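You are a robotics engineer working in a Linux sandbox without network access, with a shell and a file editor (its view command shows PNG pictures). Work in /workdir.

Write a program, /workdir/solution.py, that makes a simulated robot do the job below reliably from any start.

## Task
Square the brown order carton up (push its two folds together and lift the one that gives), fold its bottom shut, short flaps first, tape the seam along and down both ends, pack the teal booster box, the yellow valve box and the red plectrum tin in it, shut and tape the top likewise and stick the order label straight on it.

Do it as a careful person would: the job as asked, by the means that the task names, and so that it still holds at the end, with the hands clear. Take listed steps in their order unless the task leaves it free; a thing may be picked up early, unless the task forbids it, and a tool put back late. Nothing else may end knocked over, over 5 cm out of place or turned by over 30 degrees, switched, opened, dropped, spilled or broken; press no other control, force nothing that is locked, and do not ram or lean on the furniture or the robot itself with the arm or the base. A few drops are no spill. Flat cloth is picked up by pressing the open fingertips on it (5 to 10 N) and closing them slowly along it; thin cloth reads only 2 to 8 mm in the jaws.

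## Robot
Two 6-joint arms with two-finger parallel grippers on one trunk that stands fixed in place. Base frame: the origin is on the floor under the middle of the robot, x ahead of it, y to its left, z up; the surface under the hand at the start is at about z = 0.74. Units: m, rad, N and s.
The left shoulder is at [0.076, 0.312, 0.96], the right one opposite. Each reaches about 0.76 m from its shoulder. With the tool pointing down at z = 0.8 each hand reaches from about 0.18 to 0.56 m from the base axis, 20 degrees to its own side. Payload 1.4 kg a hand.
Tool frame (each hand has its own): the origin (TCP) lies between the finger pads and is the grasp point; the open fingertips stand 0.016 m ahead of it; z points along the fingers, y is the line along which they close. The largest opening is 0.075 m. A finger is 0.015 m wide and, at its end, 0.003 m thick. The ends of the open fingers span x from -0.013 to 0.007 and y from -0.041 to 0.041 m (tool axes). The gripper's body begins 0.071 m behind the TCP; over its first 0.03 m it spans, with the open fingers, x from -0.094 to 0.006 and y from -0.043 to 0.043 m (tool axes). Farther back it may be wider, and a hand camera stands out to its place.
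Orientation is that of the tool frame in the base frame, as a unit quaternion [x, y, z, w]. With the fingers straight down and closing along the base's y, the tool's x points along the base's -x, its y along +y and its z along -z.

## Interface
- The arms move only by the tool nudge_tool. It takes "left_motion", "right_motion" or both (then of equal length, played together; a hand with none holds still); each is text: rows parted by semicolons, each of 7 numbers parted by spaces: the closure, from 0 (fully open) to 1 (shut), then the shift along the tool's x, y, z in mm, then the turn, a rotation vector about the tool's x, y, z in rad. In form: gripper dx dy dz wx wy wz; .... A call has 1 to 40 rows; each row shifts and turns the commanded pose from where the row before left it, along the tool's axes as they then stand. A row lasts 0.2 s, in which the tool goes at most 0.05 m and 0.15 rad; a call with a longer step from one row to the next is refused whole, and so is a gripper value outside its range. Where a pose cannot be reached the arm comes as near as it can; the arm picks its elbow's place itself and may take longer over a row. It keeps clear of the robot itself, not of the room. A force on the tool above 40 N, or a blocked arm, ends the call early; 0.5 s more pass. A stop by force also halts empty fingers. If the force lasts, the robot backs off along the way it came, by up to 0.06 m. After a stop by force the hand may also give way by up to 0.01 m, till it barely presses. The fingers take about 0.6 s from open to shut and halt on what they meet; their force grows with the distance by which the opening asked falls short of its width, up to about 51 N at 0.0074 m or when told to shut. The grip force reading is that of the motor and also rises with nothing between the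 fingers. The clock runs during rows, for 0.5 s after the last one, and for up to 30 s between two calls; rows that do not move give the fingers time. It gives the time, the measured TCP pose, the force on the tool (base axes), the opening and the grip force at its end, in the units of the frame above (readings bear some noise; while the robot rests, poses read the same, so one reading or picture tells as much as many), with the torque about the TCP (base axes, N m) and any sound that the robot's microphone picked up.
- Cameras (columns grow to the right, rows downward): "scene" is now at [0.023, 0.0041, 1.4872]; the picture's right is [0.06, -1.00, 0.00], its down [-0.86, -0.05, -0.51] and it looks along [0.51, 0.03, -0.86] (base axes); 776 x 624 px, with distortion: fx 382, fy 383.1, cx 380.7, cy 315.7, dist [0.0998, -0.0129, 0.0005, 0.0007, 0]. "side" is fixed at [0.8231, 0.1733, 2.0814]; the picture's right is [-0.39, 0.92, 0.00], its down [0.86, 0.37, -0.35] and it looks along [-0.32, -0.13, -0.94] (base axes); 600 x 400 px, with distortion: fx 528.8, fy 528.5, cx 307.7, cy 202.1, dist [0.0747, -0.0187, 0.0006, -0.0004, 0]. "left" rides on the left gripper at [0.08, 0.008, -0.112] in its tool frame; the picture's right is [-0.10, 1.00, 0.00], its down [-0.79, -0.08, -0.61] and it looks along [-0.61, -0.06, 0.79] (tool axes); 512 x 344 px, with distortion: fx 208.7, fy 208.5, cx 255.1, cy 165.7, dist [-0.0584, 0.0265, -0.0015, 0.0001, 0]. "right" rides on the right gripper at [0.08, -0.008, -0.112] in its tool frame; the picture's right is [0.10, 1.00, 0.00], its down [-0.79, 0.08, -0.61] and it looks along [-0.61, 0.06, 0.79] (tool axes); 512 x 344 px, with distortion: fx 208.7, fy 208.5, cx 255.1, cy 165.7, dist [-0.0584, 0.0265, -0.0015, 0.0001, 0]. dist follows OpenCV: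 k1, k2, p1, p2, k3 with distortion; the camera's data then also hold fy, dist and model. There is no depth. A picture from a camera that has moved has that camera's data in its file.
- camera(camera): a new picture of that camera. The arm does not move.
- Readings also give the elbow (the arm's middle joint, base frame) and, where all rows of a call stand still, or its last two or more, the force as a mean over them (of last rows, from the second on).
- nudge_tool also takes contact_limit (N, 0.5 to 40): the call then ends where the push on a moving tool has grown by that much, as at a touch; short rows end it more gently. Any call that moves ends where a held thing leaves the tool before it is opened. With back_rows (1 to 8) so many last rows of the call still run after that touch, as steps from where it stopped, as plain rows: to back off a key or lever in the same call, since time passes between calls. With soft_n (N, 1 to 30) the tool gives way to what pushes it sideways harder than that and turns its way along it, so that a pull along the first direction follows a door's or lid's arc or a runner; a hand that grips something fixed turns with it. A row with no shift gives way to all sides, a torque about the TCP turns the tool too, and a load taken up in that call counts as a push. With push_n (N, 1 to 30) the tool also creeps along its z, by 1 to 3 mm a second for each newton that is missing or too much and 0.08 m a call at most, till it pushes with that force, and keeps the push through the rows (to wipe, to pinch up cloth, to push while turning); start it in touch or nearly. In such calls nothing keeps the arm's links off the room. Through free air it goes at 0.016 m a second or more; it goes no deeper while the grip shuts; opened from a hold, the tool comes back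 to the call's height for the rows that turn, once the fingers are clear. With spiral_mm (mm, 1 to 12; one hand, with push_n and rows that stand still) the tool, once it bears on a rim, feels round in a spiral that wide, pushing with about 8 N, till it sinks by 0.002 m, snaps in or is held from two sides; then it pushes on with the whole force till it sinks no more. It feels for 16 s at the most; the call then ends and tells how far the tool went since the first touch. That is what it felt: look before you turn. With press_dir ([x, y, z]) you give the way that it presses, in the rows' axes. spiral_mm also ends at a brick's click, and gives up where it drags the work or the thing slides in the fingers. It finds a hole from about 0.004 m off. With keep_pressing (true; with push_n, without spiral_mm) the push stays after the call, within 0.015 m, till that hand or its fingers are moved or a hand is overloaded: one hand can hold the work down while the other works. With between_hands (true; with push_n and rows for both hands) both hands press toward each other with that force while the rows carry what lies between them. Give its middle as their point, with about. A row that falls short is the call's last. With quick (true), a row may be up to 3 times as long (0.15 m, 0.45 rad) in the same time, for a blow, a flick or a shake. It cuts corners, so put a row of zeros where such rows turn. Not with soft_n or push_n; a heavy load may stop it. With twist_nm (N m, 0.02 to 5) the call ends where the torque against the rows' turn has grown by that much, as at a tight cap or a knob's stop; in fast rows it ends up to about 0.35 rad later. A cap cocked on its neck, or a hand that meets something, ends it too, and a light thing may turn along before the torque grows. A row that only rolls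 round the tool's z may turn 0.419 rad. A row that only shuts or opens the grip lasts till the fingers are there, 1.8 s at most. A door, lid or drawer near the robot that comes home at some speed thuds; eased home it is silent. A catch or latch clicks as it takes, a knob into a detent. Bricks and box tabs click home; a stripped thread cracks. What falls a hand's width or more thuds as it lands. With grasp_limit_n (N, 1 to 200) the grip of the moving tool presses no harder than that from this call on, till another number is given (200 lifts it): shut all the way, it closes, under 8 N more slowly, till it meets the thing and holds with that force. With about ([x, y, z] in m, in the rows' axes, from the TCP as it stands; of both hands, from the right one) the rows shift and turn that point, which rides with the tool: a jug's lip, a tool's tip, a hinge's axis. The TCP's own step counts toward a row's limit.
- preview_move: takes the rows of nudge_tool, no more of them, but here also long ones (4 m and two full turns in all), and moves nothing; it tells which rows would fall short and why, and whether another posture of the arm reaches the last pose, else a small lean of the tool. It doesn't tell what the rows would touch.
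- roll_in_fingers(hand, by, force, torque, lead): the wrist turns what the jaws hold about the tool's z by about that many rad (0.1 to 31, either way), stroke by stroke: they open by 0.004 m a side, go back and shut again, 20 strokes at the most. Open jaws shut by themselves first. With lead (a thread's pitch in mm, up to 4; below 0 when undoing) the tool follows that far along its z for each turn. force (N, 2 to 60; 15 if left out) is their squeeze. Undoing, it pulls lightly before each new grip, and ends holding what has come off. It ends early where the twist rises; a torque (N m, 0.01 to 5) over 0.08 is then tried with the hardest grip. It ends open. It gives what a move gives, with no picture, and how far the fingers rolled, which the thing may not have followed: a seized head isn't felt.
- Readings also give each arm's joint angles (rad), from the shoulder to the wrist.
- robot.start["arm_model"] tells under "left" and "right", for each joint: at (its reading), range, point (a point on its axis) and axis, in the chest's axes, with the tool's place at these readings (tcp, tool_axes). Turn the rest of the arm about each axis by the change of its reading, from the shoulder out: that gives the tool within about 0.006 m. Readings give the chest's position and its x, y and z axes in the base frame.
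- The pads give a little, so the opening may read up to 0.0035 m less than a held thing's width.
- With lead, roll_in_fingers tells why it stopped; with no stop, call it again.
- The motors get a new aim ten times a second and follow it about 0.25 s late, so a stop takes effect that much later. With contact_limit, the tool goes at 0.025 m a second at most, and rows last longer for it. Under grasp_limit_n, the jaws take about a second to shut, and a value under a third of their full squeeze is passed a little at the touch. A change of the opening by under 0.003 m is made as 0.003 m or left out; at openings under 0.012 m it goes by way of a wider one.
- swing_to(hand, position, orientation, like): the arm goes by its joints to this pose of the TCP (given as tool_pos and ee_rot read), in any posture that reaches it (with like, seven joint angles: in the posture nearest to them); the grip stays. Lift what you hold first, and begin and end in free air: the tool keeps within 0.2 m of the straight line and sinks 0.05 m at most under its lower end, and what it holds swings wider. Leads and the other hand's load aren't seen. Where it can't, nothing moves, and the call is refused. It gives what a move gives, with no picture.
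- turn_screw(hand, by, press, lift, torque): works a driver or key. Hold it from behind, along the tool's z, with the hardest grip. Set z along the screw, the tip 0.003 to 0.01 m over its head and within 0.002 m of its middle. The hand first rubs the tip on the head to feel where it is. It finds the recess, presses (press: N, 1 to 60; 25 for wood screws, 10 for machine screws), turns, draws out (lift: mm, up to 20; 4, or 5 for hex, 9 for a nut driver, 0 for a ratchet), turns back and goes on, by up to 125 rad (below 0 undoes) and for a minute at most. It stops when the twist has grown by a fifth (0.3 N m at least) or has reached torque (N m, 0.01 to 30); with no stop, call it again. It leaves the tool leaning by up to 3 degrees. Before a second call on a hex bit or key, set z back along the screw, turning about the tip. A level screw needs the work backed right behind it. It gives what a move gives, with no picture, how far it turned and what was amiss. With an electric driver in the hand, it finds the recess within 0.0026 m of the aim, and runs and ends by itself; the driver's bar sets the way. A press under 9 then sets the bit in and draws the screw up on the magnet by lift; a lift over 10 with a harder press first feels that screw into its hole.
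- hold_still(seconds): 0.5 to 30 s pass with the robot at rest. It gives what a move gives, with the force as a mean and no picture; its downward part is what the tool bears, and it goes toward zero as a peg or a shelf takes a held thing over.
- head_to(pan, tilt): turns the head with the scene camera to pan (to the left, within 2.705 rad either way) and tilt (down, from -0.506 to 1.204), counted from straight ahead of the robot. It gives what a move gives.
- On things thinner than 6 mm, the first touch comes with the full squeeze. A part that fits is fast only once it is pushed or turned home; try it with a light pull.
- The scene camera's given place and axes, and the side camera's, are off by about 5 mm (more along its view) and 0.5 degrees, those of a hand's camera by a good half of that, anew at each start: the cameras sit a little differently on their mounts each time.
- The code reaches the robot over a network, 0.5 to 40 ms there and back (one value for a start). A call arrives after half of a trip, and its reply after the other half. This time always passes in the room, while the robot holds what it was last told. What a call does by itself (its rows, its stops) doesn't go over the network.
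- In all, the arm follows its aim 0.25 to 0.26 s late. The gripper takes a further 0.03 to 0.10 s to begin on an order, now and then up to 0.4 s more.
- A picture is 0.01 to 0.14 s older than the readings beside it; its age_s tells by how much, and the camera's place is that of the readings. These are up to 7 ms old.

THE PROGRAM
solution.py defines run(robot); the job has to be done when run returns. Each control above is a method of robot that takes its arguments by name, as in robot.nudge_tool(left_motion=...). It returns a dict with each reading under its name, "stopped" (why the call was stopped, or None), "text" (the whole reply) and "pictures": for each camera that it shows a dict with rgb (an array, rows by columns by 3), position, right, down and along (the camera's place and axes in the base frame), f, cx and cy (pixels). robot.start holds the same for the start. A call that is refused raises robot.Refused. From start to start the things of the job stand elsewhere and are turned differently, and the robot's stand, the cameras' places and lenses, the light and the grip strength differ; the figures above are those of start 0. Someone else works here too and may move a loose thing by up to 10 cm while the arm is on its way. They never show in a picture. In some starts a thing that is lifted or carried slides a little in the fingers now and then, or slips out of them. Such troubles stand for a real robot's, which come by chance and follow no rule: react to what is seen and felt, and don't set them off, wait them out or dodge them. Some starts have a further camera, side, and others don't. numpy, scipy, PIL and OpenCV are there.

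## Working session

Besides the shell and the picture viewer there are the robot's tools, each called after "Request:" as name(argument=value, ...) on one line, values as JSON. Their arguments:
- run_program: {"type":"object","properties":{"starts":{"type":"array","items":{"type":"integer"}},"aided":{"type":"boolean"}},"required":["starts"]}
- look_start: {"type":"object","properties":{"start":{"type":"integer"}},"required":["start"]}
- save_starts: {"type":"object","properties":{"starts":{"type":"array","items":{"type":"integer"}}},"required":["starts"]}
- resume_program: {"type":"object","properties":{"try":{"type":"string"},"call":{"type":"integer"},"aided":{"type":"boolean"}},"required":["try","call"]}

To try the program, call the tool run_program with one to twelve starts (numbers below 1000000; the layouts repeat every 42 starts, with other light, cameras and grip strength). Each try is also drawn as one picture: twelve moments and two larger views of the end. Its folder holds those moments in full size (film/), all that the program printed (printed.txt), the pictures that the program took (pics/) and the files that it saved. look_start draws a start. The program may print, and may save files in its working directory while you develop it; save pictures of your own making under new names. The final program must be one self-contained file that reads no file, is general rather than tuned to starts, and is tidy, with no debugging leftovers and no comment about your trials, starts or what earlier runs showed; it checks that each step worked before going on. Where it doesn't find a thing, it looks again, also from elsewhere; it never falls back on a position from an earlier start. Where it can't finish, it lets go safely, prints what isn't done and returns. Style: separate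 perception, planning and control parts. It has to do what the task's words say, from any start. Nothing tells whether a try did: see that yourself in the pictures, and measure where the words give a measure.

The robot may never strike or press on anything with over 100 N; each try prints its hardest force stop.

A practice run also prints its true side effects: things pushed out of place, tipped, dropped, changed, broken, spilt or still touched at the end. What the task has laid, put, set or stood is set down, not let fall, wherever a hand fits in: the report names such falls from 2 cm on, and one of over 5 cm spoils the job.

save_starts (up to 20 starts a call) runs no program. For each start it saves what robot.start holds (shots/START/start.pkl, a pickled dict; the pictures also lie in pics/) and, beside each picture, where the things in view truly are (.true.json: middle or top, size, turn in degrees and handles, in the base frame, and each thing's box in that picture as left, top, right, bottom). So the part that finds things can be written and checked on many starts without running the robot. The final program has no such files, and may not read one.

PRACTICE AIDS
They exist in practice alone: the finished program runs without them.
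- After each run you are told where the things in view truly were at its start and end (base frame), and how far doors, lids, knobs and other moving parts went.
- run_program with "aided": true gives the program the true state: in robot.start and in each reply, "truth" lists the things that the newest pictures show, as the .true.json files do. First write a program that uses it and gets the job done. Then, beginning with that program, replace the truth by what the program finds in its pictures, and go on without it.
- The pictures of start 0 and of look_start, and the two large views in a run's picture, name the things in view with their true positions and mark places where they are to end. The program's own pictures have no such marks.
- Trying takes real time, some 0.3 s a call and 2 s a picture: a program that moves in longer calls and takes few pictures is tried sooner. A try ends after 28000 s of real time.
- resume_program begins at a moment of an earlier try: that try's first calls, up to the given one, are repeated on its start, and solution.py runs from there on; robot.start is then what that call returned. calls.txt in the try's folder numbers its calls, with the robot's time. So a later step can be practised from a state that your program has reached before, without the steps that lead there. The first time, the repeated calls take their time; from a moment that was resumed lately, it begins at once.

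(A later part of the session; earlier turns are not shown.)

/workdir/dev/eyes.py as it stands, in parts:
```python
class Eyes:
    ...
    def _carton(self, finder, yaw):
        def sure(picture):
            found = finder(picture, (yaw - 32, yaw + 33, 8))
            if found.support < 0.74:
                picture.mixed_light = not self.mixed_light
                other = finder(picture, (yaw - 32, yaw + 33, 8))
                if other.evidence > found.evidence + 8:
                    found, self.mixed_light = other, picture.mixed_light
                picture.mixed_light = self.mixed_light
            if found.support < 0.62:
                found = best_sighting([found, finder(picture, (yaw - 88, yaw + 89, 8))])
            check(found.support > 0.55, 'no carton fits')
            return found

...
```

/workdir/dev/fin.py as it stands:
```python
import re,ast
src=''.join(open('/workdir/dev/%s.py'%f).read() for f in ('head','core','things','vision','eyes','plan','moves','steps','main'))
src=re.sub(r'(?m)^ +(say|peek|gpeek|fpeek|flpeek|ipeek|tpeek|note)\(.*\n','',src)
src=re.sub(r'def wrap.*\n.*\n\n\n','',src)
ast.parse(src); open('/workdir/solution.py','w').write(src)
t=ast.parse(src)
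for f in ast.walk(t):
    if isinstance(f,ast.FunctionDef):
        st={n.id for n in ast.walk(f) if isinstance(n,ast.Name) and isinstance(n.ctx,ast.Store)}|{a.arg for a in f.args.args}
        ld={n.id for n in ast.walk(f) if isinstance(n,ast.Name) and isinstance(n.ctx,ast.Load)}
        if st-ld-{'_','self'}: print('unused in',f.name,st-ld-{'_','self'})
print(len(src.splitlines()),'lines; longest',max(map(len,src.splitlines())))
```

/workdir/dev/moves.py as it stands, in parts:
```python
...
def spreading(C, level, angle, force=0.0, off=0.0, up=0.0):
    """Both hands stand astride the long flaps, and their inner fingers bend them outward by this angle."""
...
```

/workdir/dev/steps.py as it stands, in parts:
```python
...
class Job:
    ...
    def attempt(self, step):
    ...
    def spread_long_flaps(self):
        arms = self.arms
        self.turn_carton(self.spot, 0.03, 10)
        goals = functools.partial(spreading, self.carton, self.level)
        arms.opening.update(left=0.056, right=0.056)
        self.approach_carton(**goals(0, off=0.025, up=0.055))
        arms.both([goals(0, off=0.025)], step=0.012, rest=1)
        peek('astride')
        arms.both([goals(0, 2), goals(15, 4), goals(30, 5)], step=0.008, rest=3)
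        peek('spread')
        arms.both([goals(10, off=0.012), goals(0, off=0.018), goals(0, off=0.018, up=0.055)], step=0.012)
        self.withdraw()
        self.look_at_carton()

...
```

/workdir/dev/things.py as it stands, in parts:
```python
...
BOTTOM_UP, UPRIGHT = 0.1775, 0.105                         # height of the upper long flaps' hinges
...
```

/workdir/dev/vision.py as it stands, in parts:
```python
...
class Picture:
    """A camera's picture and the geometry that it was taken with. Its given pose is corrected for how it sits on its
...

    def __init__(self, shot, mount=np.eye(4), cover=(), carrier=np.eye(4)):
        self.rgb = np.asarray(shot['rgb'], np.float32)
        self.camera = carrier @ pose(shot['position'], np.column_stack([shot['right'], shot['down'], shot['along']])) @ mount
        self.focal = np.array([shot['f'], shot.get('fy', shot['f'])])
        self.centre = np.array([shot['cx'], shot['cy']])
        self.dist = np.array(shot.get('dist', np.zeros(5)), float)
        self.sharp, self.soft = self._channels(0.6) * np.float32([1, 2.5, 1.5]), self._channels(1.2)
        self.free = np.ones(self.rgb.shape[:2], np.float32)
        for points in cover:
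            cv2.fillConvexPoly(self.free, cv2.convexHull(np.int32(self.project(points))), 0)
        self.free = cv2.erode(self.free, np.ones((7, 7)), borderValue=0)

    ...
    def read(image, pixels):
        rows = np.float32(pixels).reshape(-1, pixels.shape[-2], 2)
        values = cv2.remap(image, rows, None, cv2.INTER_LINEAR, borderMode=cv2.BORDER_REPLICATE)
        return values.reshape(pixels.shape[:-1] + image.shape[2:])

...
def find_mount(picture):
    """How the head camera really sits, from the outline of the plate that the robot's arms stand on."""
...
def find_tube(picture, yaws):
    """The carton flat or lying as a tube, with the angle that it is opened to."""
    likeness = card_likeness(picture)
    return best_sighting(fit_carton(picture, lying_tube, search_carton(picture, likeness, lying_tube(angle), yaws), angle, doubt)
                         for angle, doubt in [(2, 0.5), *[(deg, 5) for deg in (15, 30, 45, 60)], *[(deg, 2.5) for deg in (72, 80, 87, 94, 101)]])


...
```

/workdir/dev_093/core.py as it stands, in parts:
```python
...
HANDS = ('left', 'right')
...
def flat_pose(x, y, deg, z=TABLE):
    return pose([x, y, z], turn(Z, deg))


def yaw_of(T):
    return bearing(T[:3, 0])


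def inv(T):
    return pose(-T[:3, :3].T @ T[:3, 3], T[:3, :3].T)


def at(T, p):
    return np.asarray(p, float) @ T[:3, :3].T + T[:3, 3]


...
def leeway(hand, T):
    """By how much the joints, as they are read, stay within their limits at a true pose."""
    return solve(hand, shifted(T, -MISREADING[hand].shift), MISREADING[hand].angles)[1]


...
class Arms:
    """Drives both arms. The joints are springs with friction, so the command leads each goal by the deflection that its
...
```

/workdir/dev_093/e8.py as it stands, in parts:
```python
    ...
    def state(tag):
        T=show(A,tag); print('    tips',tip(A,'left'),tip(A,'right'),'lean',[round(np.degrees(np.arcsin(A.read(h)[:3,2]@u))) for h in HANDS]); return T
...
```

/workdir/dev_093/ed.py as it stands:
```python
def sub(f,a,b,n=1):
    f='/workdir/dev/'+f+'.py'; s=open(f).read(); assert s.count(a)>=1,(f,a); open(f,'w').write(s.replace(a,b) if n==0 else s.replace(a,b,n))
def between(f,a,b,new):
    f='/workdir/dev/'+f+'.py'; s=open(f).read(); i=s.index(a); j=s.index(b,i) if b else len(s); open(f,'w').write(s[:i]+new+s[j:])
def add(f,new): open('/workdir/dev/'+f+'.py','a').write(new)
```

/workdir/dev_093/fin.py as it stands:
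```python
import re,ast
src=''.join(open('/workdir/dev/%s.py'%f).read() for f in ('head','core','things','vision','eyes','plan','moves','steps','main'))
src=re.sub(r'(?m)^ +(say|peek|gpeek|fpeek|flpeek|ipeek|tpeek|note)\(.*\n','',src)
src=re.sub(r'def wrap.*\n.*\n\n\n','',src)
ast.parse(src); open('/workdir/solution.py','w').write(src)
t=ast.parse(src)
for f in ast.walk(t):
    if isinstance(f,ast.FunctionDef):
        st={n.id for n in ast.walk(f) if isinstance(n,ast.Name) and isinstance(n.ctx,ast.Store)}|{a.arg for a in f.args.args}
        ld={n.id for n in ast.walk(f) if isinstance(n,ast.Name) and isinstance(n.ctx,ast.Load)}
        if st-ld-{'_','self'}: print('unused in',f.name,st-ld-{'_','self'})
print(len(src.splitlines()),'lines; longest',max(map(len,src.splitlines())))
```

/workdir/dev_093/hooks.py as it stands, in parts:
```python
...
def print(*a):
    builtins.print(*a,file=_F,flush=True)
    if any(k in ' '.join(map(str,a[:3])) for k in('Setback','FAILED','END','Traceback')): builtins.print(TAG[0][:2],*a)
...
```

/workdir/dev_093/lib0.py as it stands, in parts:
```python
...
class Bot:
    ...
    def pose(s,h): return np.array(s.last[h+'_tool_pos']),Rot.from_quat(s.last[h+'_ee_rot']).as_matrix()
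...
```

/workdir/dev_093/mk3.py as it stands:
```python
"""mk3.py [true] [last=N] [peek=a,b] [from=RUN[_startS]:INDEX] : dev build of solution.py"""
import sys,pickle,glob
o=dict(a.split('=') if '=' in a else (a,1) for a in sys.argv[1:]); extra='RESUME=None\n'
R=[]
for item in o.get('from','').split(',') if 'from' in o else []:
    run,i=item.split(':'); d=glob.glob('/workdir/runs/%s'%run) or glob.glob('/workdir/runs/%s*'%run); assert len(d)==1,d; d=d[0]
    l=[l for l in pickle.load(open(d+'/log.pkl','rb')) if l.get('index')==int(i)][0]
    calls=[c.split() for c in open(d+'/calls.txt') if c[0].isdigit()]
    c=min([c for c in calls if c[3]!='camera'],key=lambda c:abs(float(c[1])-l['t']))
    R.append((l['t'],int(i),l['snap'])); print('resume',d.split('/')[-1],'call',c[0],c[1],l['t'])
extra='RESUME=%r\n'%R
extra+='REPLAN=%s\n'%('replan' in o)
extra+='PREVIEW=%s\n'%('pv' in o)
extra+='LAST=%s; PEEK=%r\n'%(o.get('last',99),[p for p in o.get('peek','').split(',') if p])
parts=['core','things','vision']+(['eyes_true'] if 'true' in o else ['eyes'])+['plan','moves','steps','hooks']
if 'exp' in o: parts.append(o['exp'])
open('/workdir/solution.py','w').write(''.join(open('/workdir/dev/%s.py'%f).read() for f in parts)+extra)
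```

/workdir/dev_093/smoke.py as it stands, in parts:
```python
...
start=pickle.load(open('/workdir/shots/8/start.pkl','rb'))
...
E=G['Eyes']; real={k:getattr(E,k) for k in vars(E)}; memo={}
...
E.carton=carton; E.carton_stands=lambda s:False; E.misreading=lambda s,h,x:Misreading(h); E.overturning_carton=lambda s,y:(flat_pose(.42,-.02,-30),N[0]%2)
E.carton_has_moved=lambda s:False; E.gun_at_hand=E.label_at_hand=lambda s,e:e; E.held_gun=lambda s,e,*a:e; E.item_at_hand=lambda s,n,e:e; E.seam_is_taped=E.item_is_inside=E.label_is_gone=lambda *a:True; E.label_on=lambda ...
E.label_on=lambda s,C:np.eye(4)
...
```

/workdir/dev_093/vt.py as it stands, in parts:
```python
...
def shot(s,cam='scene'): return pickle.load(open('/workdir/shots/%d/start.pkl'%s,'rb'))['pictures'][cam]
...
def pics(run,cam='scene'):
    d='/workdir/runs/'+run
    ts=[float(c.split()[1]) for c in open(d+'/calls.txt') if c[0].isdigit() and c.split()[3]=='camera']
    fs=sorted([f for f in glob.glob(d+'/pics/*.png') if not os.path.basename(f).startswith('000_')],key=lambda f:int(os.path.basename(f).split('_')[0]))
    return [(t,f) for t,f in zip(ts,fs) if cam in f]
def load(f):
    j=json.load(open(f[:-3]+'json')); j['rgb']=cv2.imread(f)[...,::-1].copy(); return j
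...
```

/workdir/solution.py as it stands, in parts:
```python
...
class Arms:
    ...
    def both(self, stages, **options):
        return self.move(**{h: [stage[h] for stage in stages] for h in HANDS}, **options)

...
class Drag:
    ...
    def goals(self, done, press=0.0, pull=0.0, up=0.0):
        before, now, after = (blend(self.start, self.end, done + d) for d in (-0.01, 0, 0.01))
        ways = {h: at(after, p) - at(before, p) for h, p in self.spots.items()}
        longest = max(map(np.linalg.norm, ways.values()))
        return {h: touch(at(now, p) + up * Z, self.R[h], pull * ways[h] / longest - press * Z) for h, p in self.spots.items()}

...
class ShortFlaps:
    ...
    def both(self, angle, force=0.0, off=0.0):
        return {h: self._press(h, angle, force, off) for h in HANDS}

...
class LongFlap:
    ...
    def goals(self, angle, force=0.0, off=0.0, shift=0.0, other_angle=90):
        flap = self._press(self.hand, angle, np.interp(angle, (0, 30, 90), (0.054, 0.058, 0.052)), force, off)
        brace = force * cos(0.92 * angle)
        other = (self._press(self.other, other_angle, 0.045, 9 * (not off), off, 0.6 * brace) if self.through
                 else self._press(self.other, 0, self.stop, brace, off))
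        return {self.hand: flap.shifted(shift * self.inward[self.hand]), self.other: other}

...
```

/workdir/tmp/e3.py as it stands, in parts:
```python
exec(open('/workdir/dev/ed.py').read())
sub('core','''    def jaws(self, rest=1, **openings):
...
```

```bash
cd /workdir && python3 - <<'E'
exec(open('/workdir/dev/ed.py').read())
sub('vision','''cover=(), carrier=np.eye(4)):
        self.rgb = np.asarray(shot['rgb'], np.float32)
''','''cover=(), carrier=np.eye(4), mixed_light=False):
        self.rgb, self.mixed_light = np.asarray(shot['rgb'], np.float32), mixed_light
''')
s=open('/workdir/dev/smoke.py').read()
import re
print(re.findall(r'E\.seam_is_taped=[^;\n]*',s))
s=s.replace('E.seam_is_taped=','E.tape_on=lambda s,*a:(True,True); E.seam_is_taped=')
open('/workdir/dev/smoke.py','w').write(s)
E
grep -n "seam\|tape_on" dev/hooks.py | cut -c1-200
cat > dev/x6.py <<'E'
def experiment(job):
    job.blocked=True
    job.attempt(job.fold_short_flaps); print('END',job.arms.state['t'])
E
cat > tmp/t46.py <<'E'
exec(open('/workdir/dev/vt.py').read())
def say(*a): pass
exec(open('/workdir/dev/eyes.py').read());exec(open('/workdir/dev/plan.py').read()); exec(open('/workdir/dev/moves.py').read())
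st=pickle.load(open(glob.glob('/workdir/shots/*/start.pkl')[0],'rb'))
class R: start=st
Arms(R)
for C in (flat_pose(0.42,-0.08,-30),flat_pose(0.42,0.03,-25)):
  for level in (BOTTOM_UP,UPRIGHT):
    for k in (dict(angle=0,off=.025,up=.055),dict(angle=0,off=.025),dict(angle=30)):
        g=spreading(C,level,**k); print(level,k,[(h,at(inv(C),g[h].T[:3,3]).round(3),(C[:3,:3].T@g[h].T[:3,2]).round(2),round(leeway(h,g[h].T),2)) for h in HANDS])
P=pics('093_start1016'); M=find_mount(Picture(load(P[0][1])))
for t,f in P[6:10]:
    r=find_tube(Picture(load(f),M,mixed_light=True),(-122,-57,8)); print(round(t),r.pose[:3,3],yaw_of(r.pose),r[2:])
E
python3 tmp/t46.py
```

```text
['E.seam_is_taped=E.item_is_inside=E.label_is_gone=lambda *a:True']
0.1775 {'angle': 0, 'off': 0.025, 'up': 0.055} [('left', array([-0.029,  0.08 ,  0.288]), array([ 0.41, -0.23, -0.88]), np.float64(0.14)), ('right', array([-0.028, -0.081,  0.289]), array([ 0.31,  0.24, -0.92]), np.float64(0.43))]
0.1775 {'angle': 0, 'off': 0.025} [('left', array([-0.028,  0.081,  0.234]), array([ 0.31, -0.24, -0.92]), np.float64(0.18)), ('right', array([-0.028, -0.081,  0.234]), array([ 0.31,  0.24, -0.92]), np.float64(0.65))]
0.1775 {'angle': 30} [('left', array([-0.028,  0.131,  0.228]), array([ 0.31, -0.24, -0.92]), np.float64(0.2)), ('right', array([-0.028, -0.131,  0.228]), array([ 0.31,  0.24, -0.92]), np.float64(0.67))]
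0.105 {'angle': 0, 'off': 0.025, 'up': 0.055} [('left', array([-0.028,  0.081,  0.217]), array([ 0.31, -0.24, -0.92]), np.float64(0.25)), ('right', array([-0.028, -0.081,  0.217]), array([ 0.31,  0.24, -0.92]), np.float64(0.72))]
0.105 {'angle': 0, 'off': 0.025} [('left', array([-0.028,  0.081,  0.162]), array([ 0.31, -0.24, -0.92]), np.float64(0.45)), ('right', array([-0.028, -0.081,  0.162]), array([ 0.31,  0.24, -0.92]), np.float64(0.93))]
0.105 {'angle': 30} [('left', array([-0.028,  0.131,  0.155]), array([ 0.31, -0.24, -0.92]), np.float64(0.45)), ('right', array([-0.028, -0.131,  0.155]), array([ 0.31,  0.24, -0.92]), np.float64(0.76))]
0.1775 {'angle': 0, 'off': 0.025, 'up': 0.055} [('left', array([-0.028,  0.081,  0.289]), array([ 0.31, -0.24, -0.92]), np.float64(0.24)), ('right', array([-0.028, -0.081,  0.289]), array([ 0.31,  0.24, -0.92]), np.float64(0.37))]
0.1775 {'angle': 0, 'off': 0.025} [('left', array([-0.028,  0.081,  0.234]), array([ 0.31, -0.24, -0.92]), np.float64(0.48)), ('right', array([-0.028, -0.081,  0.234]), array([ 0.31,  0.24, -0.92]), np.float64(0.59))]
0.1775 {'angle': 30} [('left', array([-0.028,  0.131,  0.228]), array([ 0.31, -0.24, -0.92]), np.float64(0.45)), ('right', array([-0.028, -0.131,  0.228]), array([ 0.31,  0.24, -0.92]), np.float64(0.66))]
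0.105 {'angle': 0, 'off': 0.025, 'up': 0.055} [('left', array([-0.028,  0.081,  0.217]), array([ 0.31, -0.24, -0.92]), np.float64(0.55)), ('right', array([-0.028, -0.081,  0.217]), array([ 0.31,  0.24, -0.92]), np.float64(0.66))]
0.105 {'angle': 0, 'off': 0.025} [('left', array([-0.028,  0.081,  0.162]), array([ 0.31, -0.24, -0.92]), np.float64(0.75)), ('right', array([-0.028, -0.081,  0.162]), array([ 0.31,  0.24, -0.92]), np.float64(0.87))]
0.105 {'angle': 30} [('left', array([-0.028,  0.131,  0.155]), array([ 0.31, -0.24, -0.92]), np.float64(0.72)), ('right', array([-0.028, -0.131,  0.155]), array([ 0.31,  0.24, -0.92]), np.float64(0.95))]
12 [0.462 0.091 0.74 ] -90.77822144375558 (np.float64(4.207945599883585), np.float64(33.82076965524113), np.float64(0.7808822040328257))
13 [0.462 0.091 0.74 ] -90.67930255986488 (np.float64(3.8288454423070526), np.float64(33.37272126875308), np.float64(0.7775633668476031))
51 [0.462 0.091 0.74 ] -90.61629943440772 (np.float64(3.668222388442043), np.float64(33.409221623327234), np.float64(0.7787576136463299))
60 [0.462 0.09  0.74 ] -90.7735807611907 (np.float64(3.9092534322107237), np.float64(33.59244122981203), np.float64(0.7796519657182263))
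```

```bash
cd /workdir && python3 - <<'E'
exec(open('/workdir/dev/ed.py').read())
sub('eyes','if other.evidence > found.evidence + 8:','if other.support > found.support + 0.03 and other.evidence > 0.8 * found.evidence:')
E
python3 dev/fin.py && python3 dev/lint.py; python3 dev/mk3.py last=3 exp=x6 peek=exp && python3 -c "import ast;ast.parse(open('solution.py').read())"; grep -n "^def peek" -A10 dev/hooks.py | cut -c1-200
```

```text
2475 lines; longest 151
unknown attrs set()
unused [] []
91:def peek(tag,cam='scene'):
92-    A=JOB[0].arms; T={}
93-    if any(p in TAG[0] for p in PEEK): T=truth(A.robot.camera(camera=cam))
94-    c=T.get('C',{})
95-    print('  ',tag,A.state['t'],*([c.get('centre'),c.get('yaw'),c.get('tilt'),flapstr(T)] if T else []),'miss',*[(A.miss(h)*1000).round().astype(int) for h in HANDS],'F',*[A.force(h).round().astype
96-def true_gun(g,G):
97-    h=np.array(g['handles'][0][:3]); d=np.array(g['centre'])-h
98-    z=G[:3,2]-unit(d)*(G[:3,2]@unit(d)); R=axes(z,x=d)@turn(Z,-np.degrees(np.arctan2(.017,.094)))
99-    return pose(h,R)
100-class Previewing:
101-    def __init__(s,r): s.r=r
```

Request:
run_program(starts=[1016,1018], aided=true)

```text
start 1016: the program ran to its end; ended at 373 s after 237 calls; force stops 0; side effects: none; picture: runs/094_start1016/film.png
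truly, at the start (base frame, m): brown order carton middle [0.465, 0.09, 0.742], turned -90.0 degrees; teal booster box middle [0.403, 0.35, 0.765], turned -90.0 degrees; brown order carton inside top [0.42, 0.09, 0.818], turned -90.0 degrees; yellow valve box middle [0.486, 0.35, 0.764], turned -90.0 degrees; red plectrum tin middle [0.568, 0.35, 0.755], turned -90.0 degrees; order label middle [0.669, -0.15, 0.815], turned -90.0 degrees; brown order carton back bottom flap middle [0.376, -0.06, 0.751], turned to 0.0 degrees (shut 90.0, open 0.0); brown order carton right bottom flap middle [0.38, -0.095, 0.744], turned to -0.0 degrees (shut 90.0, open 0.0); brown order carton front bottom flap middle [0.376, 0.09, 0.742], turned to 0.0 degrees (shut 90.0, open 0.0); brown order carton back wall middle [0.465, -0.06, 0.751], turned to 178.0 degrees (shut 90.0, open 0.0); brown order carton left bottom flap middle [0.38, 0.125, 0.748], turned to 0.0 degrees (shut 90.0, open 0.0); order tray middle [0.485, 0.35, 0.746], turned -90.0 degrees; brown order carton left wall middle [0.465, 0.125, 0.748], turned to 2.0 degrees (shut 90.0, open 0.0); brown order carton left top flap middle [0.55, 0.125, 0.748], turned to 0.0 degrees (shut 90.0, open 0.0); brown order carton back top flap middle [0.554, -0.06, 0.751], turned to 0.0 degrees (shut 90.0, open 0.0); brown order carton front top flap middle [0.554, 0.09, 0.742], turned to 0.0 degrees (shut 90.0, open 0.0)
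truly, at the end (base frame, m): brown order carton middle [0.378, -0.09, 0.866], turned -29.0 degrees; teal booster box middle [0.403, 0.35, 0.765], turned -90.0 degrees; brown order carton inside top [0.415, -0.023, 0.911], turned -29.0 degrees; yellow valve box middle [0.486, 0.35, 0.764], turned -90.0 degrees; red plectrum tin middle [0.568, 0.35, 0.755], turned -90.0 degrees; order label middle [0.669, -0.15, 0.815], turned -90.0 degrees; cress seedling middle [0.25, -0.62, 0.913], turned 80.0 degrees; moisture meter middle [-0.081, -0.618, 0.873], turned 170.0 degrees; order tray middle [0.485, 0.35, 0.746], turned -90.0 degrees; brown order carton front bottom flap middle [0.377, -0.09, 0.955], turned to -0.7 degrees (shut 90.0, open 0.0); kitchen scale tare button middle [0.544, 0.645, 0.899], slid to -0.0 (shut 0.0, open 0.002); red tape gun middle [0.496, -0.3, 0.769], turned 0.0 degrees; heated propagator lamp switch middle [0.53, -0.714, 0.885], turned to -0.0 degrees (shut 0.0, open 48.0); brown order carton left wall middle [0.321, 0.031, 0.866], turned to 87.4 degrees (shut 90.0, open 0.0)
truly, parts that move: brown order carton back bottom flap turns from 90 (shut) to 0 (open) degrees: 0 at the start, -17 to 0 on the way, -5.6 at the end; brown order carton right bottom flap turns from 90 (shut) to 0 (open) degrees: -0 at the start, -0 to 161.1 on the way, 96.9 at the end; brown order carton front bottom flap turns from 90 (shut) to 0 (open) degrees: 0 at the start, -15.2 to 0.1 on the way, -0.7 at the end; brown order carton back wall turns from 90 (shut) to 0 (open) degrees: 178 at the start, 45 to 178 on the way, 92.6 at the end; brown order carton left bottom flap turns from 90 (shut) to 0 (open) degrees: 0 at the start, 0 to 161 on the way, 96.9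 at the end; brown order carton left wall turns from 90 (shut) to 0 (open) degrees: 2 at the start, 2 to 135 on the way, 87.4 at the end; brown order carton left top flap turns from 90 (shut) to 0 (open) degrees: 0 at the start, 0 to 2.3 on the way, 1.3 at the end; brown order carton back top flap turns from 90 (shut) to 0 (open) degrees: 0 at the start, 0 to 0.5 on the way, 0.1 at the end
ex END 372.6

start 1018: the program ran to its end; ended at 388 s after 253 calls; force stops 0; side effects: none; picture: runs/094_start1018/film.png
truly, at the start (base frame, m): brown order carton middle [0.471, -0.12, 0.742], turned -85.0 degrees; teal booster box middle [0.568, 0.137, 0.765], turned 92.0 degrees; brown order carton inside top [0.427, -0.124, 0.818], turned -85.0 degrees; yellow valve box middle [0.485, 0.134, 0.764], turned 92.0 degrees; red plectrum tin middle [0.403, 0.131, 0.755], turned 92.0 degrees; order label middle [0.732, -0.306, 0.815], turned -68.0 degrees; brown order carton back bottom flap middle [0.396, -0.277, 0.751], turned to 0.0 degrees (shut 90.0, open 0.0); brown order carton front bottom flap middle [0.383, -0.128, 0.742], turned to 0.0 degrees (shut 90.0, open 0.0); brown order carton right bottom flap middle [0.403, -0.312, 0.744], turned to -0.0 degrees (shut 90.0, open 0.0); brown order carton left bottom flap middle [0.384, -0.093, 0.748], turned to 0.0 degrees (shut 90.0, open 0.0); brown order carton back wall middle [0.485, -0.269, 0.751], turned to 178.0 degrees (shut 90.0, open 0.0); brown order carton right wall middle [0.488, -0.305, 0.744], turned to 2.0 degrees (shut 90.0, open 0.0); brown order carton left wall middle [0.468, -0.085, 0.748], turned to 2.0 degrees (shut 90.0, open 0.0); brown order carton back top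 flap middle [0.573, -0.262, 0.751], turned to 0.0 degrees (shut 90.0, open 0.0); brown order carton front top flap middle [0.56, -0.112, 0.742], turned to 0.0 degrees (shut 90.0, open 0.0); kitchen scale tare button middle [0.594, 0.445, 0.899], slid to -0.0 (shut 0.0, open 0.002)
truly, at the end (base frame, m): brown order carton middle [0.382, -0.166, 0.866], turned -31.0 degrees; teal booster box middle [0.568, 0.137, 0.765], turned 92.0 degrees; brown order carton inside top [0.421, -0.1, 0.911], turned -31.0 degrees; yellow valve box middle [0.485, 0.134, 0.764], turned 92.0 degrees; red plectrum tin middle [0.403, 0.131, 0.755], turned 92.0 degrees; order label middle [0.732, -0.306, 0.815], turned -68.0 degrees; brown order carton front bottom flap middle [0.382, -0.166, 0.955], turned to 0.3 degrees (shut 90.0, open 0.0); kitchen scale tare button middle [0.594, 0.445, 0.899], slid to -0.0 (shut 0.0, open 0.002); cress seedling middle [0.3, -0.82, 0.913], turned 80.0 degrees; brown order carton front top flap middle [0.382, -0.165, 0.778], turned to 1.0 degrees (shut 90.0, open 0.0); brown order carton left bottom flap middle [0.359, -0.065, 0.913], turned to 90.1 degrees (shut 90.0, open 0.0); brown order carton right bottom flap middle [0.488, -0.137, 0.91], turned to 95.6 degrees (shut 90.0, open 0.0); brown order carton right wall middle [0.52, -0.158, 0.866], turned to 87.4 degrees (shut 90.0, open 0.0); red tape gun middle [0.558, -0.48, 0.769], turned -1.0 degrees; brown order carton left wall middle [0.327, -0.044, 0.866], turned to 87.4 degrees (shut 90.0, open 0.0)
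truly, parts that move: brown order carton back bottom flap turns from 90 (shut) to 0 (open) degrees: 0 at the start, -18.3 to 0 on the way, -7.4 at the end; brown order carton front bottom flap turns from 90 (shut) to 0 (open) degrees: 0 at the start, -14.5 to 0.3 on the way, 0.3 at the end; brown order carton right bottom flap turns from 90 (shut) to 0 (open) degrees: -0 at the start, -0 to 159.2 on the way, 95.6 at the end; brown order carton left bottom flap turns from 90 (shut) to 0 (open) degrees: 0 at the start, 0 to 150.3 on the way, 90.1 at the end; brown order carton back wall turns from 90 (shut) to 0 (open) degrees: 178 at the start, 45 to 178 on the way, 92.6 at the end; brown order carton right wall turns from 90 (shut) to 0 (open) degrees: 2 at the start, 2 to 135 on the way, 87.4 at the end; brown order carton left wall turns from 90 (shut) to 0 (open) degrees: 2 at the start, 2 to 135 on the way, 87.4 at the end; brown order carton back top flap turns from 90 (shut) to 0 (open) degrees: 0 at the start, 0 to 0.3 on the way, 0.3 at the end
ex END 388.3
```

```bash
cd /workdir; for s in 1016 1018; do echo == $s; sed -n '/2:standing/,$p' runs/094_start$s/detail.txt | grep -v "^   > \(gun\|item\)" | cut -c1-210 | tail -32; done; grep -c Setback runs/094_start10*/detail.txt
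```

```text
== 1016
2:standing the carton on end 189.9 real 375
   > carton_stands 189.9 False
   > tube 189.9 [460  17] -89 a 90 err [-2  3] -0.3 92.2 sup 0.82
   > carton_has_moved 209.2 False 0.172 13.378 0.853 0.424 24.838 0.787
   width 0.0026
   pinch 213.1 miss [-2  1  3] [ 4  3 14] F [ 1  0 -2] [ 0  0 -1]
   > carton 227.7 [402 -29] -93 3 0 0 0 err [-1  2] -0.7 90  sup 0.87
   turning left -0.0768 -0.7071
   turned 251.3 [0.38, -0.096, 0.866] -29.0 90 bb=-5 lw=86 miss [0 0 2] [-2  1  1] F [ 2 -1 -1] [ 0  0 -1]
   > carton 258.6 [422 -31] -30 3 3 0 0 err [-5  0] -0.6 90 lw=86 sup 0.84
   astride 267.2 [0.38, -0.095, 0.866] -29.0 90 bb=-5 lw=86 miss [-1 -3  3] [ 0  2 -1] F [ 0  0 -1] [0 0 1]
   spread 270.0 [0.378, -0.098, 0.866] -29.0 90 bb=-17 fb=-15 lw=87 miss [-4 -8  6] [3 5 2] F [ 3  5 -2] [-3 -5  1]
   > carton 276.5 [421 -34] -30 0 3 0 -3 err [-5  1] -0.6 90 fb=-3 sup 0.85
   > carton 276.5 [419 -33] -30 3 3 0 -3 err [-3  1] -0.6 90 fb=-3 sup 0.85
   turning left -0.0767 -0.7071
   > carton_has_moved 289.9 False 0.044 18.435 6.417 0.72 15.143 0.873
   turned 297.5 [0.321, -0.023, 0.873] -93.0 93 bb=-6 lw=87 miss [-2  1 -1] [-2  1  1] F [ 0 -1 -1] [ 0  0 -1]
   > carton 307.1 [391 -30] -93 0 3 84 0 err [-3 -1] 0.2 90 lw=87 sup 0.81
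   > carton_has_moved 318.0 False 0.034 19.921 8.689 0.473 54.332 0.834
   started 321.4 [0.315, -0.029, 0.866] -89.0 90 bb=-6 lb=21 lw=87 rb=21 miss [6 4 1] [ 0 -4 -2] F [ 0 -4 -3] [ 0  4 -2]
   deep 324.6 [0.315, -0.029, 0.866] -89.0 90 bb=-6 fb=-3 lb=155 lw=88 rb=156 miss [ 1  7 -3] [-7 -6 -4] F [ 0  4 -4] [ 0 -4 -4]
   > carton 344.1 [391 -32] -89 102 99 -3 0 err [-4 -1] -0.4 90 fb=-3 lw=88 rb=97 sup 0.84
   turning left -0.0767 -0.7071
   > carton_has_moved 356.3 False 0.047 41.971 -9.824 0.236 29.724 0.871
   turned 365.3 [0.377, -0.091, 0.866] -29.0 89 bb=-6 lb=97 lw=87 rb=97 miss [1 1 4] [-1 -1  1] F [ 2 -2 -2] [ 0  0 -1]
   > carton 372.6 [416 -25] -29 96 99 -3 0 err [-1 -1] -0.3 90 lw=87 sup 0.85
END 372.6
== 1018
2:standing the carton on end 202.4 real 387
   > carton_stands 202.4 False
   > tube 202.4 [ 433 -135] -90 a 91 err [0 2] 0.4 2.0 sup 0.85
   > carton_has_moved 223.1 False 0.082 37.094 -5.604 0.342 38.876 0.852
  ! reach right -0.07 [ 0.241 -0.26   3.094 -0.85   0.767 -1.394] t 223.1
  ! reach right -0.049 [ 0.216  0.     3.062 -1.157  0.753 -1.442] t 225.3
   width 0.0025
   pinch 227.1 miss [-1 -1  0] [ 3  1 15] F [0 0 0] [ 1  1 -3]
   > carton 241.1 [425 -97] -95 0 0 -3 0 err [-3  3] 0.0 90 bb=-7 sup 0.87
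   turning left -0.0767 -0.5736
   turned 266.6 [0.383, -0.164, 0.866] -31.0 90 bb=-7 lw=84 miss [-1 -1  4] [0 1 2] F [ 3 -2 -2] [ 0 -1 -1]
   > carton 274.8 [ 430 -101] -31 3 3 -3 0 err [-9  1] -0.0 90 lw=84 sup 0.8
   astride 285.6 [0.383, -0.163, 0.866] -31.0 90 bb=-7 lw=84 miss [-1 -3  4] [-1  0  0] F [ 0  0 -1] [0 0 0]
   spread 288.5 [0.383, -0.164, 0.867] -32.0 89 bb=-18 fb=-14 lw=87 miss [-5 -5  3] [5 4 3] F [3 5 0] [-3 -5  0]
   > carton 295.4 [ 427 -102] -32 3 0 -3 -3 err [-4  1] 0.2 90 lw=86 sup 0.83
   > carton 295.4 [ 430 -103] -32 0 3 -3 -3 err [-7  2] 0.0 90 lw=86 sup 0.84
   turning left -0.0767 -0.5736
   > carton_has_moved 309.5 False 0.048 21.061 5.414 0.757 6.835 0.839
   turned 317.3 [0.33, -0.094, 0.87] -90.0 91 bb=-7 lw=86 miss [1 2 0] [-1  3 -1] F [ 0 -2 -1] [0 0 0]
   > carton 323.9 [412 -99] -92 0 0 0 -3 err [-3  7] -1.7 90 bb=-7 sup 0.79
  ! reach right -0.042 [-0.111  0.332  1.269  1.609  0.875 -1.678] t 323.9
   > carton_has_moved 333.2 False 0.013 7.989 23.615 0.563 58.16 0.805
   started 336.5 [0.329, -0.098, 0.866] -88.0 90 bb=-7 lb=21 lw=86 rb=21 miss [1 1 3] [ 0 -5 -3] F [ 0 -4 -3] [ 0  4 -1]
   deep 339.9 [0.329, -0.099, 0.866] -88.0 90 bb=-8 lb=144 lw=88 rb=153 miss [-1  4  3] [-5 -4 -6] F [ 1  4 -6] [ 0 -4 -3]
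  ! reach right -0.042 [-0.111  0.332  1.269  1.609  0.875 -1.678] t 350.8
   > carton 356.8 [406 -99] -89 84 96 -6 0 err [-2  0] -0.8 90 bb=-8 rb=96 sup 0.85
   turning left -0.0768 -0.5736
   turned 380.0 [0.382, -0.166, 0.866] -31.0 90 bb=-7 lb=90 lw=87 rb=96 miss [-1 -1  3] [-1 -1 -1] F [ 3 -2 -2] [0 0 0]
   > carton 388.3 [ 424 -101] -31 87 99 -3 0 err [-3  1] 0.4 90 lb=90 lw=87 rb=96 sup 0.83
END 388.3
runs/094_start1016/detail.txt:0
runs/094_start1018/detail.txt:0
```

```bash
cd /workdir && python3 - <<'E'
exec(open('/workdir/dev/ed.py').read())
sub('steps',"arms.both([goals(0, 2), goals(15, 4), goals(30, 5)], step=0.008, rest=3)","arms.both([goals(0, 2), goals(15, 4), goals(30, 6), goals(38, 7)], step=0.008, rest=10)")
E
python3 dev/fin.py && python3 dev/lint.py && python3 dev/smoke.py 2>&1 | tail -3; cp solution.py tmp/final_095.py; rm -rf dev_095; cp -r dev dev_095; grep -n "peek\|say(\|note(" solution.py | head
```

```text
2475 lines; longest 151
unknown attrs set()
unused [] []
check: the hand has caught the feeder
The carton is packed, taped and labelled.
done 51
```

Request:
run_program(starts=[1024,1025,1026,1027,1028,1029,1030,1031,1032,1033,1034,1035])

```text
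start 1024: the program ran to its end; ended at 1211 s after 902 calls; force stops 0; side effects: none; picture: runs/095_start1024/film.png
truly, at the start (base frame, m): brown order carton middle [0.521, -0.004, 0.742], turned -115.0 degrees; teal booster box middle [0.617, 0.253, 0.765], turned 75.0 degrees; brown order carton inside top [0.48, 0.016, 0.818], turned -115.0 degrees; yellow valve box middle [0.537, 0.274, 0.764], turned 75.0 degrees; red plectrum tin middle [0.458, 0.295, 0.755], turned 75.0 degrees; order label middle [0.749, -0.203, 0.815], turned -94.0 degrees; brown order carton back bottom flap middle [0.376, -0.101, 0.751], turned to 0.0 degrees (shut 90.0, open 0.0); brown order carton right bottom flap middle [0.364, -0.134, 0.744], turned to -0.0 degrees (shut 90.0, open 0.0); brown order carton back wall middle [0.456, -0.139, 0.751], turned to 178.0 degrees (shut 90.0, open 0.0); brown order carton right wall middle [0.441, -0.171, 0.744], turned to 2.0 degrees (shut 90.0, open 0.0); brown order carton front bottom flap middle [0.44, 0.035, 0.742], turned to 0.0 degrees (shut 90.0, open 0.0); brown order carton right top flap middle [0.518, -0.207, 0.744], turned to -0.0 degrees (shut 90.0, open 0.0); brown order carton left bottom flap middle [0.459, 0.065, 0.748], turned to 0.0 degrees (shut 90.0, open 0.0); kitchen scale tare button middle [0.594, 0.595, 0.899], slid to -0.0 (shut 0.0, open 0.002); brown order carton back top flap middle [0.537, -0.177, 0.751], turned to 0.0 degrees (shut 90.0, open 0.0); brown order carton left wall middle [0.536, 0.028, 0.748], turned to 2.0 degrees (shut 90.0, open 0.0)
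truly, at the end (base frame, m): brown order carton middle [0.404, -0.095, 0.792], turned 163.0 degrees; teal booster box middle [0.402, 0.018, 0.768], turned 165.0 degrees; brown order carton inside top [0.427, -0.022, 0.748], turned 163.0 degrees; yellow valve box middle [0.368, -0.05, 0.767], turned 170.0 degrees; red plectrum tin middle [0.471, -0.071, 0.758], turned -16.0 degrees; order label middle [0.418, -0.044, 0.846], turned -106.0 degrees; cress seedling middle [0.3, -0.67, 0.913], turned 80.0 degrees; moisture meter middle [-0.031, -0.668, 0.873], turned 170.0 degrees; kitchen scale tare button middle [0.594, 0.595, 0.899], slid to -0.0 (shut 0.0, open 0.002); red tape gun middle [0.543, -0.353, 0.769], turned -1.0 degrees; order tray middle [0.538, 0.274, 0.746], turned 75.0 degrees
truly, parts that move: brown order carton back bottom flap turns from 90 (shut) to 0 (open) degrees: 0 at the start, -13.3 to 90.4 on the way, 90 at the end; brown order carton right bottom flap turns from 90 (shut) to 0 (open) degrees: -0 at the start, -0 to 154.2 on the way, 89.7 at the end; brown order carton back wall turns from 90 (shut) to 0 (open) degrees: 178 at the start, 45 to 178 on the way, 91.9 at the end; brown order carton right wall turns from 90 (shut) to 0 (open) degrees: 2 at the start, 2 to 135 on the way, 88.1 at the end; brown order carton front bottom flap turns from 90 (shut) to 0 (open) degrees: 0 at the start, -0.6 to 90.4 on the way, 90 at the end; brown order carton right top flap turns from 90 (shut) to 0 (open) degrees: -0 at the start, -1.2 to 130 on the way, 89.9 at the end; brown order carton left bottom flap turns from 90 (shut) to 0 (open) degrees: 0 at the start, 0 to 151.9 on the way, 89.7 at the end; kitchen scale tare button slides from 0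 (shut) to 2 (open) mm: -0 at the start, -0 to -0 on the way, -0 at the end
Setback at 928 s: a long flap is stuck.
The carton is packed, taped and labelled.

start 1025: the program ran to its end; ended at 1417 s after 1131 calls; force stops 0; side effects: none; picture: runs/095_start1025/film.png
truly, at the start (base frame, m): brown order carton middle [0.381, 0.087, 0.742], turned -98.0 degrees; teal booster box middle [0.244, 0.318, 0.765], turned -94.0 degrees; brown order carton inside top [0.337, 0.093, 0.818], turned -98.0 degrees; yellow valve box middle [0.327, 0.313, 0.764], turned -94.0 degrees; red plectrum tin middle [0.409, 0.308, 0.755], turned -94.0 degrees; order label middle [0.598, -0.185, 0.815], turned -65.0 degrees; brown order carton back bottom flap middle [0.272, -0.049, 0.751], turned to 0.0 degrees (shut 90.0, open 0.0); order tray middle [0.326, 0.313, 0.746], turned -94.0 degrees; brown order carton back wall middle [0.36, -0.061, 0.751], turned to 178.0 degrees (shut 90.0, open 0.0); brown order carton front bottom flap middle [0.293, 0.099, 0.742], turned to 0.0 degrees (shut 90.0, open 0.0); brown order carton left bottom flap middle [0.301, 0.133, 0.748], turned to 0.0 degrees (shut 90.0, open 0.0); brown order carton left wall middle [0.386, 0.122, 0.748], turned to 2.0 degrees (shut 90.0, open 0.0); brown order carton back top flap middle [0.448, -0.074, 0.751], turned to 0.0 degrees (shut 90.0, open 0.0); brown order carton left top flap middle [0.47, 0.11, 0.748], turned to 0.0 degrees (shut 90.0, open 0.0); brown order carton front top flap middle [0.469, 0.075, 0.742], turned to 0.0 degrees (shut 90.0, open 0.0); kitchen scale tare button middle [0.444, 0.595, 0.899], slid to -0.0 (shut 0.0, open 0.002)
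truly, at the end (base frame, m): brown order carton middle [0.364, -0.061, 0.792], turned 156.0 degrees; teal booster box middle [0.244, 0.318, 0.765], turned -94.0 degrees; brown order carton inside top [0.395, 0.009, 0.748], turned 156.0 degrees; yellow valve box middle [0.327, 0.313, 0.764], turned -94.0 degrees; red plectrum tin middle [0.409, 0.308, 0.755], turned -94.0 degrees; order label middle [0.598, -0.185, 0.815], turned -65.0 degrees; cress seedling middle [0.15, -0.67, 0.913], turned 80.0 degrees; kitchen scale tare button middle [0.444, 0.595, 0.899], slid to -0.0 (shut 0.0, open 0.002); order tray middle [0.326, 0.313, 0.746], turned -94.0 degrees; red tape gun middle [0.388, -0.352, 0.769], turned 0.0 degrees; heated propagator warmth selector middle [0.35, -0.771, 0.894], turned to 0.0 degrees (shut 0.0, open 150.0); kitchen scale middle [0.53, 0.65, 0.889], turned -90.0 degrees; brown order carton right top flap middle [0.29, 0.056, 0.877], turned to -0.1 degrees (shut 90.0, open 0.0); brown order carton front top flap middle [0.364, -0.061, 0.881], turned to 0.4 degrees (shut 90.0, open 0.0); brown order carton back top flap middle [0.42, 0.082, 0.881], turned to 0.3 degrees (shut 90.0, open 0.0)
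truly, parts that move: brown order carton back bottom flap turns from 90 (shut) to 0 (open) degrees: 0 at the start, -16.2 to 90.4 on the way, 90.2 at the end; brown order carton back wall turns from 90 (shut) to 0 (open) degrees: 178 at the start, 45 to 178 on the way, 92.6 at the end; brown order carton front bottom flap turns from 90 (shut) to 0 (open) degrees: 0 at the start, -0.5 to 90.4 on the way, 90.3 at the end; brown order carton left bottom flap turns from 90 (shut) to 0 (open) degrees: 0 at the start, 0 to 155.5 on the way, 90 at the end; brown order carton left wall turns from 90 (shut) to 0 (open) degrees: 2 at the start, 2 to 135 on the way, 87.4 at the end; brown order carton back top flap turns from 90 (shut) to 0 (open) degrees: 0 at the start, -3.8 to 2.3 on the way, 0.3 at the end; brown order carton left top flap turns from 90 (shut) to 0 (open) degrees: 0 at the start, 0 to 1.8 on the way, 1.1 at the end; brown order carton front top flap turns from 90 (shut) to 0 (open) degrees: 0 at the start, -1.2 to 8.3 on the way, 0.4 at the end
Setback at 546 s: the tape does not cover the seam.
Setback at 676 s: the tape does not run down the near end.
Setback at 807 s: the tape does not run down the near end.
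Setback at 932 s: the tape does not run down the near end.
Setback at 1136 s: the hand missed the teal booster box.
Setback at 1172 s: the hand missed the teal booster box.
Setback at 1207 s: the hand missed the teal booster box.
Setback at 1241 s: the hand missed the teal booster box.
Setback at 1275 s: the hand missed the teal booster box.
Setback at 1310 s: the hand missed the teal booster box.
Setback at 1346 s: the hand missed the teal booster box.
Setback at 1380 s: the hand missed the teal booster box.
Stopped: the hand missed the teal booster box. Not done: packing the teal booster box; packing the yellow valve box; packing the red plectrum tin; folding the short flaps of the top; folding the long flaps of the top; taping the top; putting the tape gun back; sticking the label on.

start 1026: the program ran to its end; ended at 1144 s after 858 calls; force stops 0; side effects: none; picture: runs/095_start1026/film.png
truly, at the start (base frame, m): brown order carton middle [0.433, -0.026, 0.742], turned -90.0 degrees; teal booster box middle [0.59, 0.218, 0.765], turned 100.0 degrees; brown order carton inside top [0.388, -0.026, 0.818], turned -90.0 degrees; yellow valve box middle [0.508, 0.204, 0.764], turned 100.0 degrees; red plectrum tin middle [0.427, 0.19, 0.755], turned 100.0 degrees; order label middle [0.695, -0.178, 0.815], turned -105.0 degrees; brown order carton back bottom flap middle [0.344, -0.176, 0.751], turned to 0.0 degrees (shut 90.0, open 0.0); brown order carton front bottom flap middle [0.344, -0.026, 0.742], turned to 0.0 degrees (shut 90.0, open 0.0); kitchen scale tare button middle [0.544, 0.545, 0.899], slid to -0.0 (shut 0.0, open 0.002); brown order carton back wall middle [0.433, -0.176, 0.751], turned to 178.0 degrees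 (shut 90.0, open 0.0); brown order carton left bottom flap middle [0.348, 0.009, 0.748], turned to 0.0 degrees (shut 90.0, open 0.0); brown order carton left wall middle [0.433, 0.009, 0.748], turned to 2.0 degrees (shut 90.0, open 0.0); brown order carton back top flap middle [0.521, -0.176, 0.751], turned to 0.0 degrees (shut 90.0, open 0.0); brown order carton front top flap middle [0.522, -0.026, 0.742], turned to 0.0 degrees (shut 90.0, open 0.0); brown order carton left top flap middle [0.518, 0.009, 0.748], turned to 0.0 degrees (shut 90.0, open 0.0); kitchen scale middle [0.63, 0.6, 0.889], turned -90.0 degrees
truly, at the end (base frame, m): brown order carton middle [0.362, -0.057, 0.792], turned 160.0 degrees; teal booster box middle [0.367, 0.061, 0.768], turned 159.0 degrees; brown order carton inside top [0.388, 0.015, 0.748], turned 160.0 degrees; yellow valve box middle [0.324, -0.005, 0.767], turned 162.0 degrees; red plectrum tin middle [0.431, -0.036, 0.758], turned 164.0 degrees; order label middle [0.38, -0.015, 0.845], turned -111.0 degrees; cress seedling middle [0.25, -0.72, 0.913], turned 80.0 degrees; kitchen scale tare button middle [0.544, 0.545, 0.899], slid to -0.0 (shut 0.0, open 0.002); moisture meter middle [-0.081, -0.718, 0.873], turned 170.0 degrees; red tape gun middle [0.513, -0.376, 0.769], turned -4.0 degrees; order tray middle [0.468, 0.203, 0.746], turned 96.0 degrees; brown order carton right top flap middle [0.317, 0.043, 0.839], turned to 89.9 degrees (shut 90.0, open 0.0); brown order carton right wall middle [0.28, 0.054, 0.792], turned to 87.5 degrees (shut 90.0, open 0.0)
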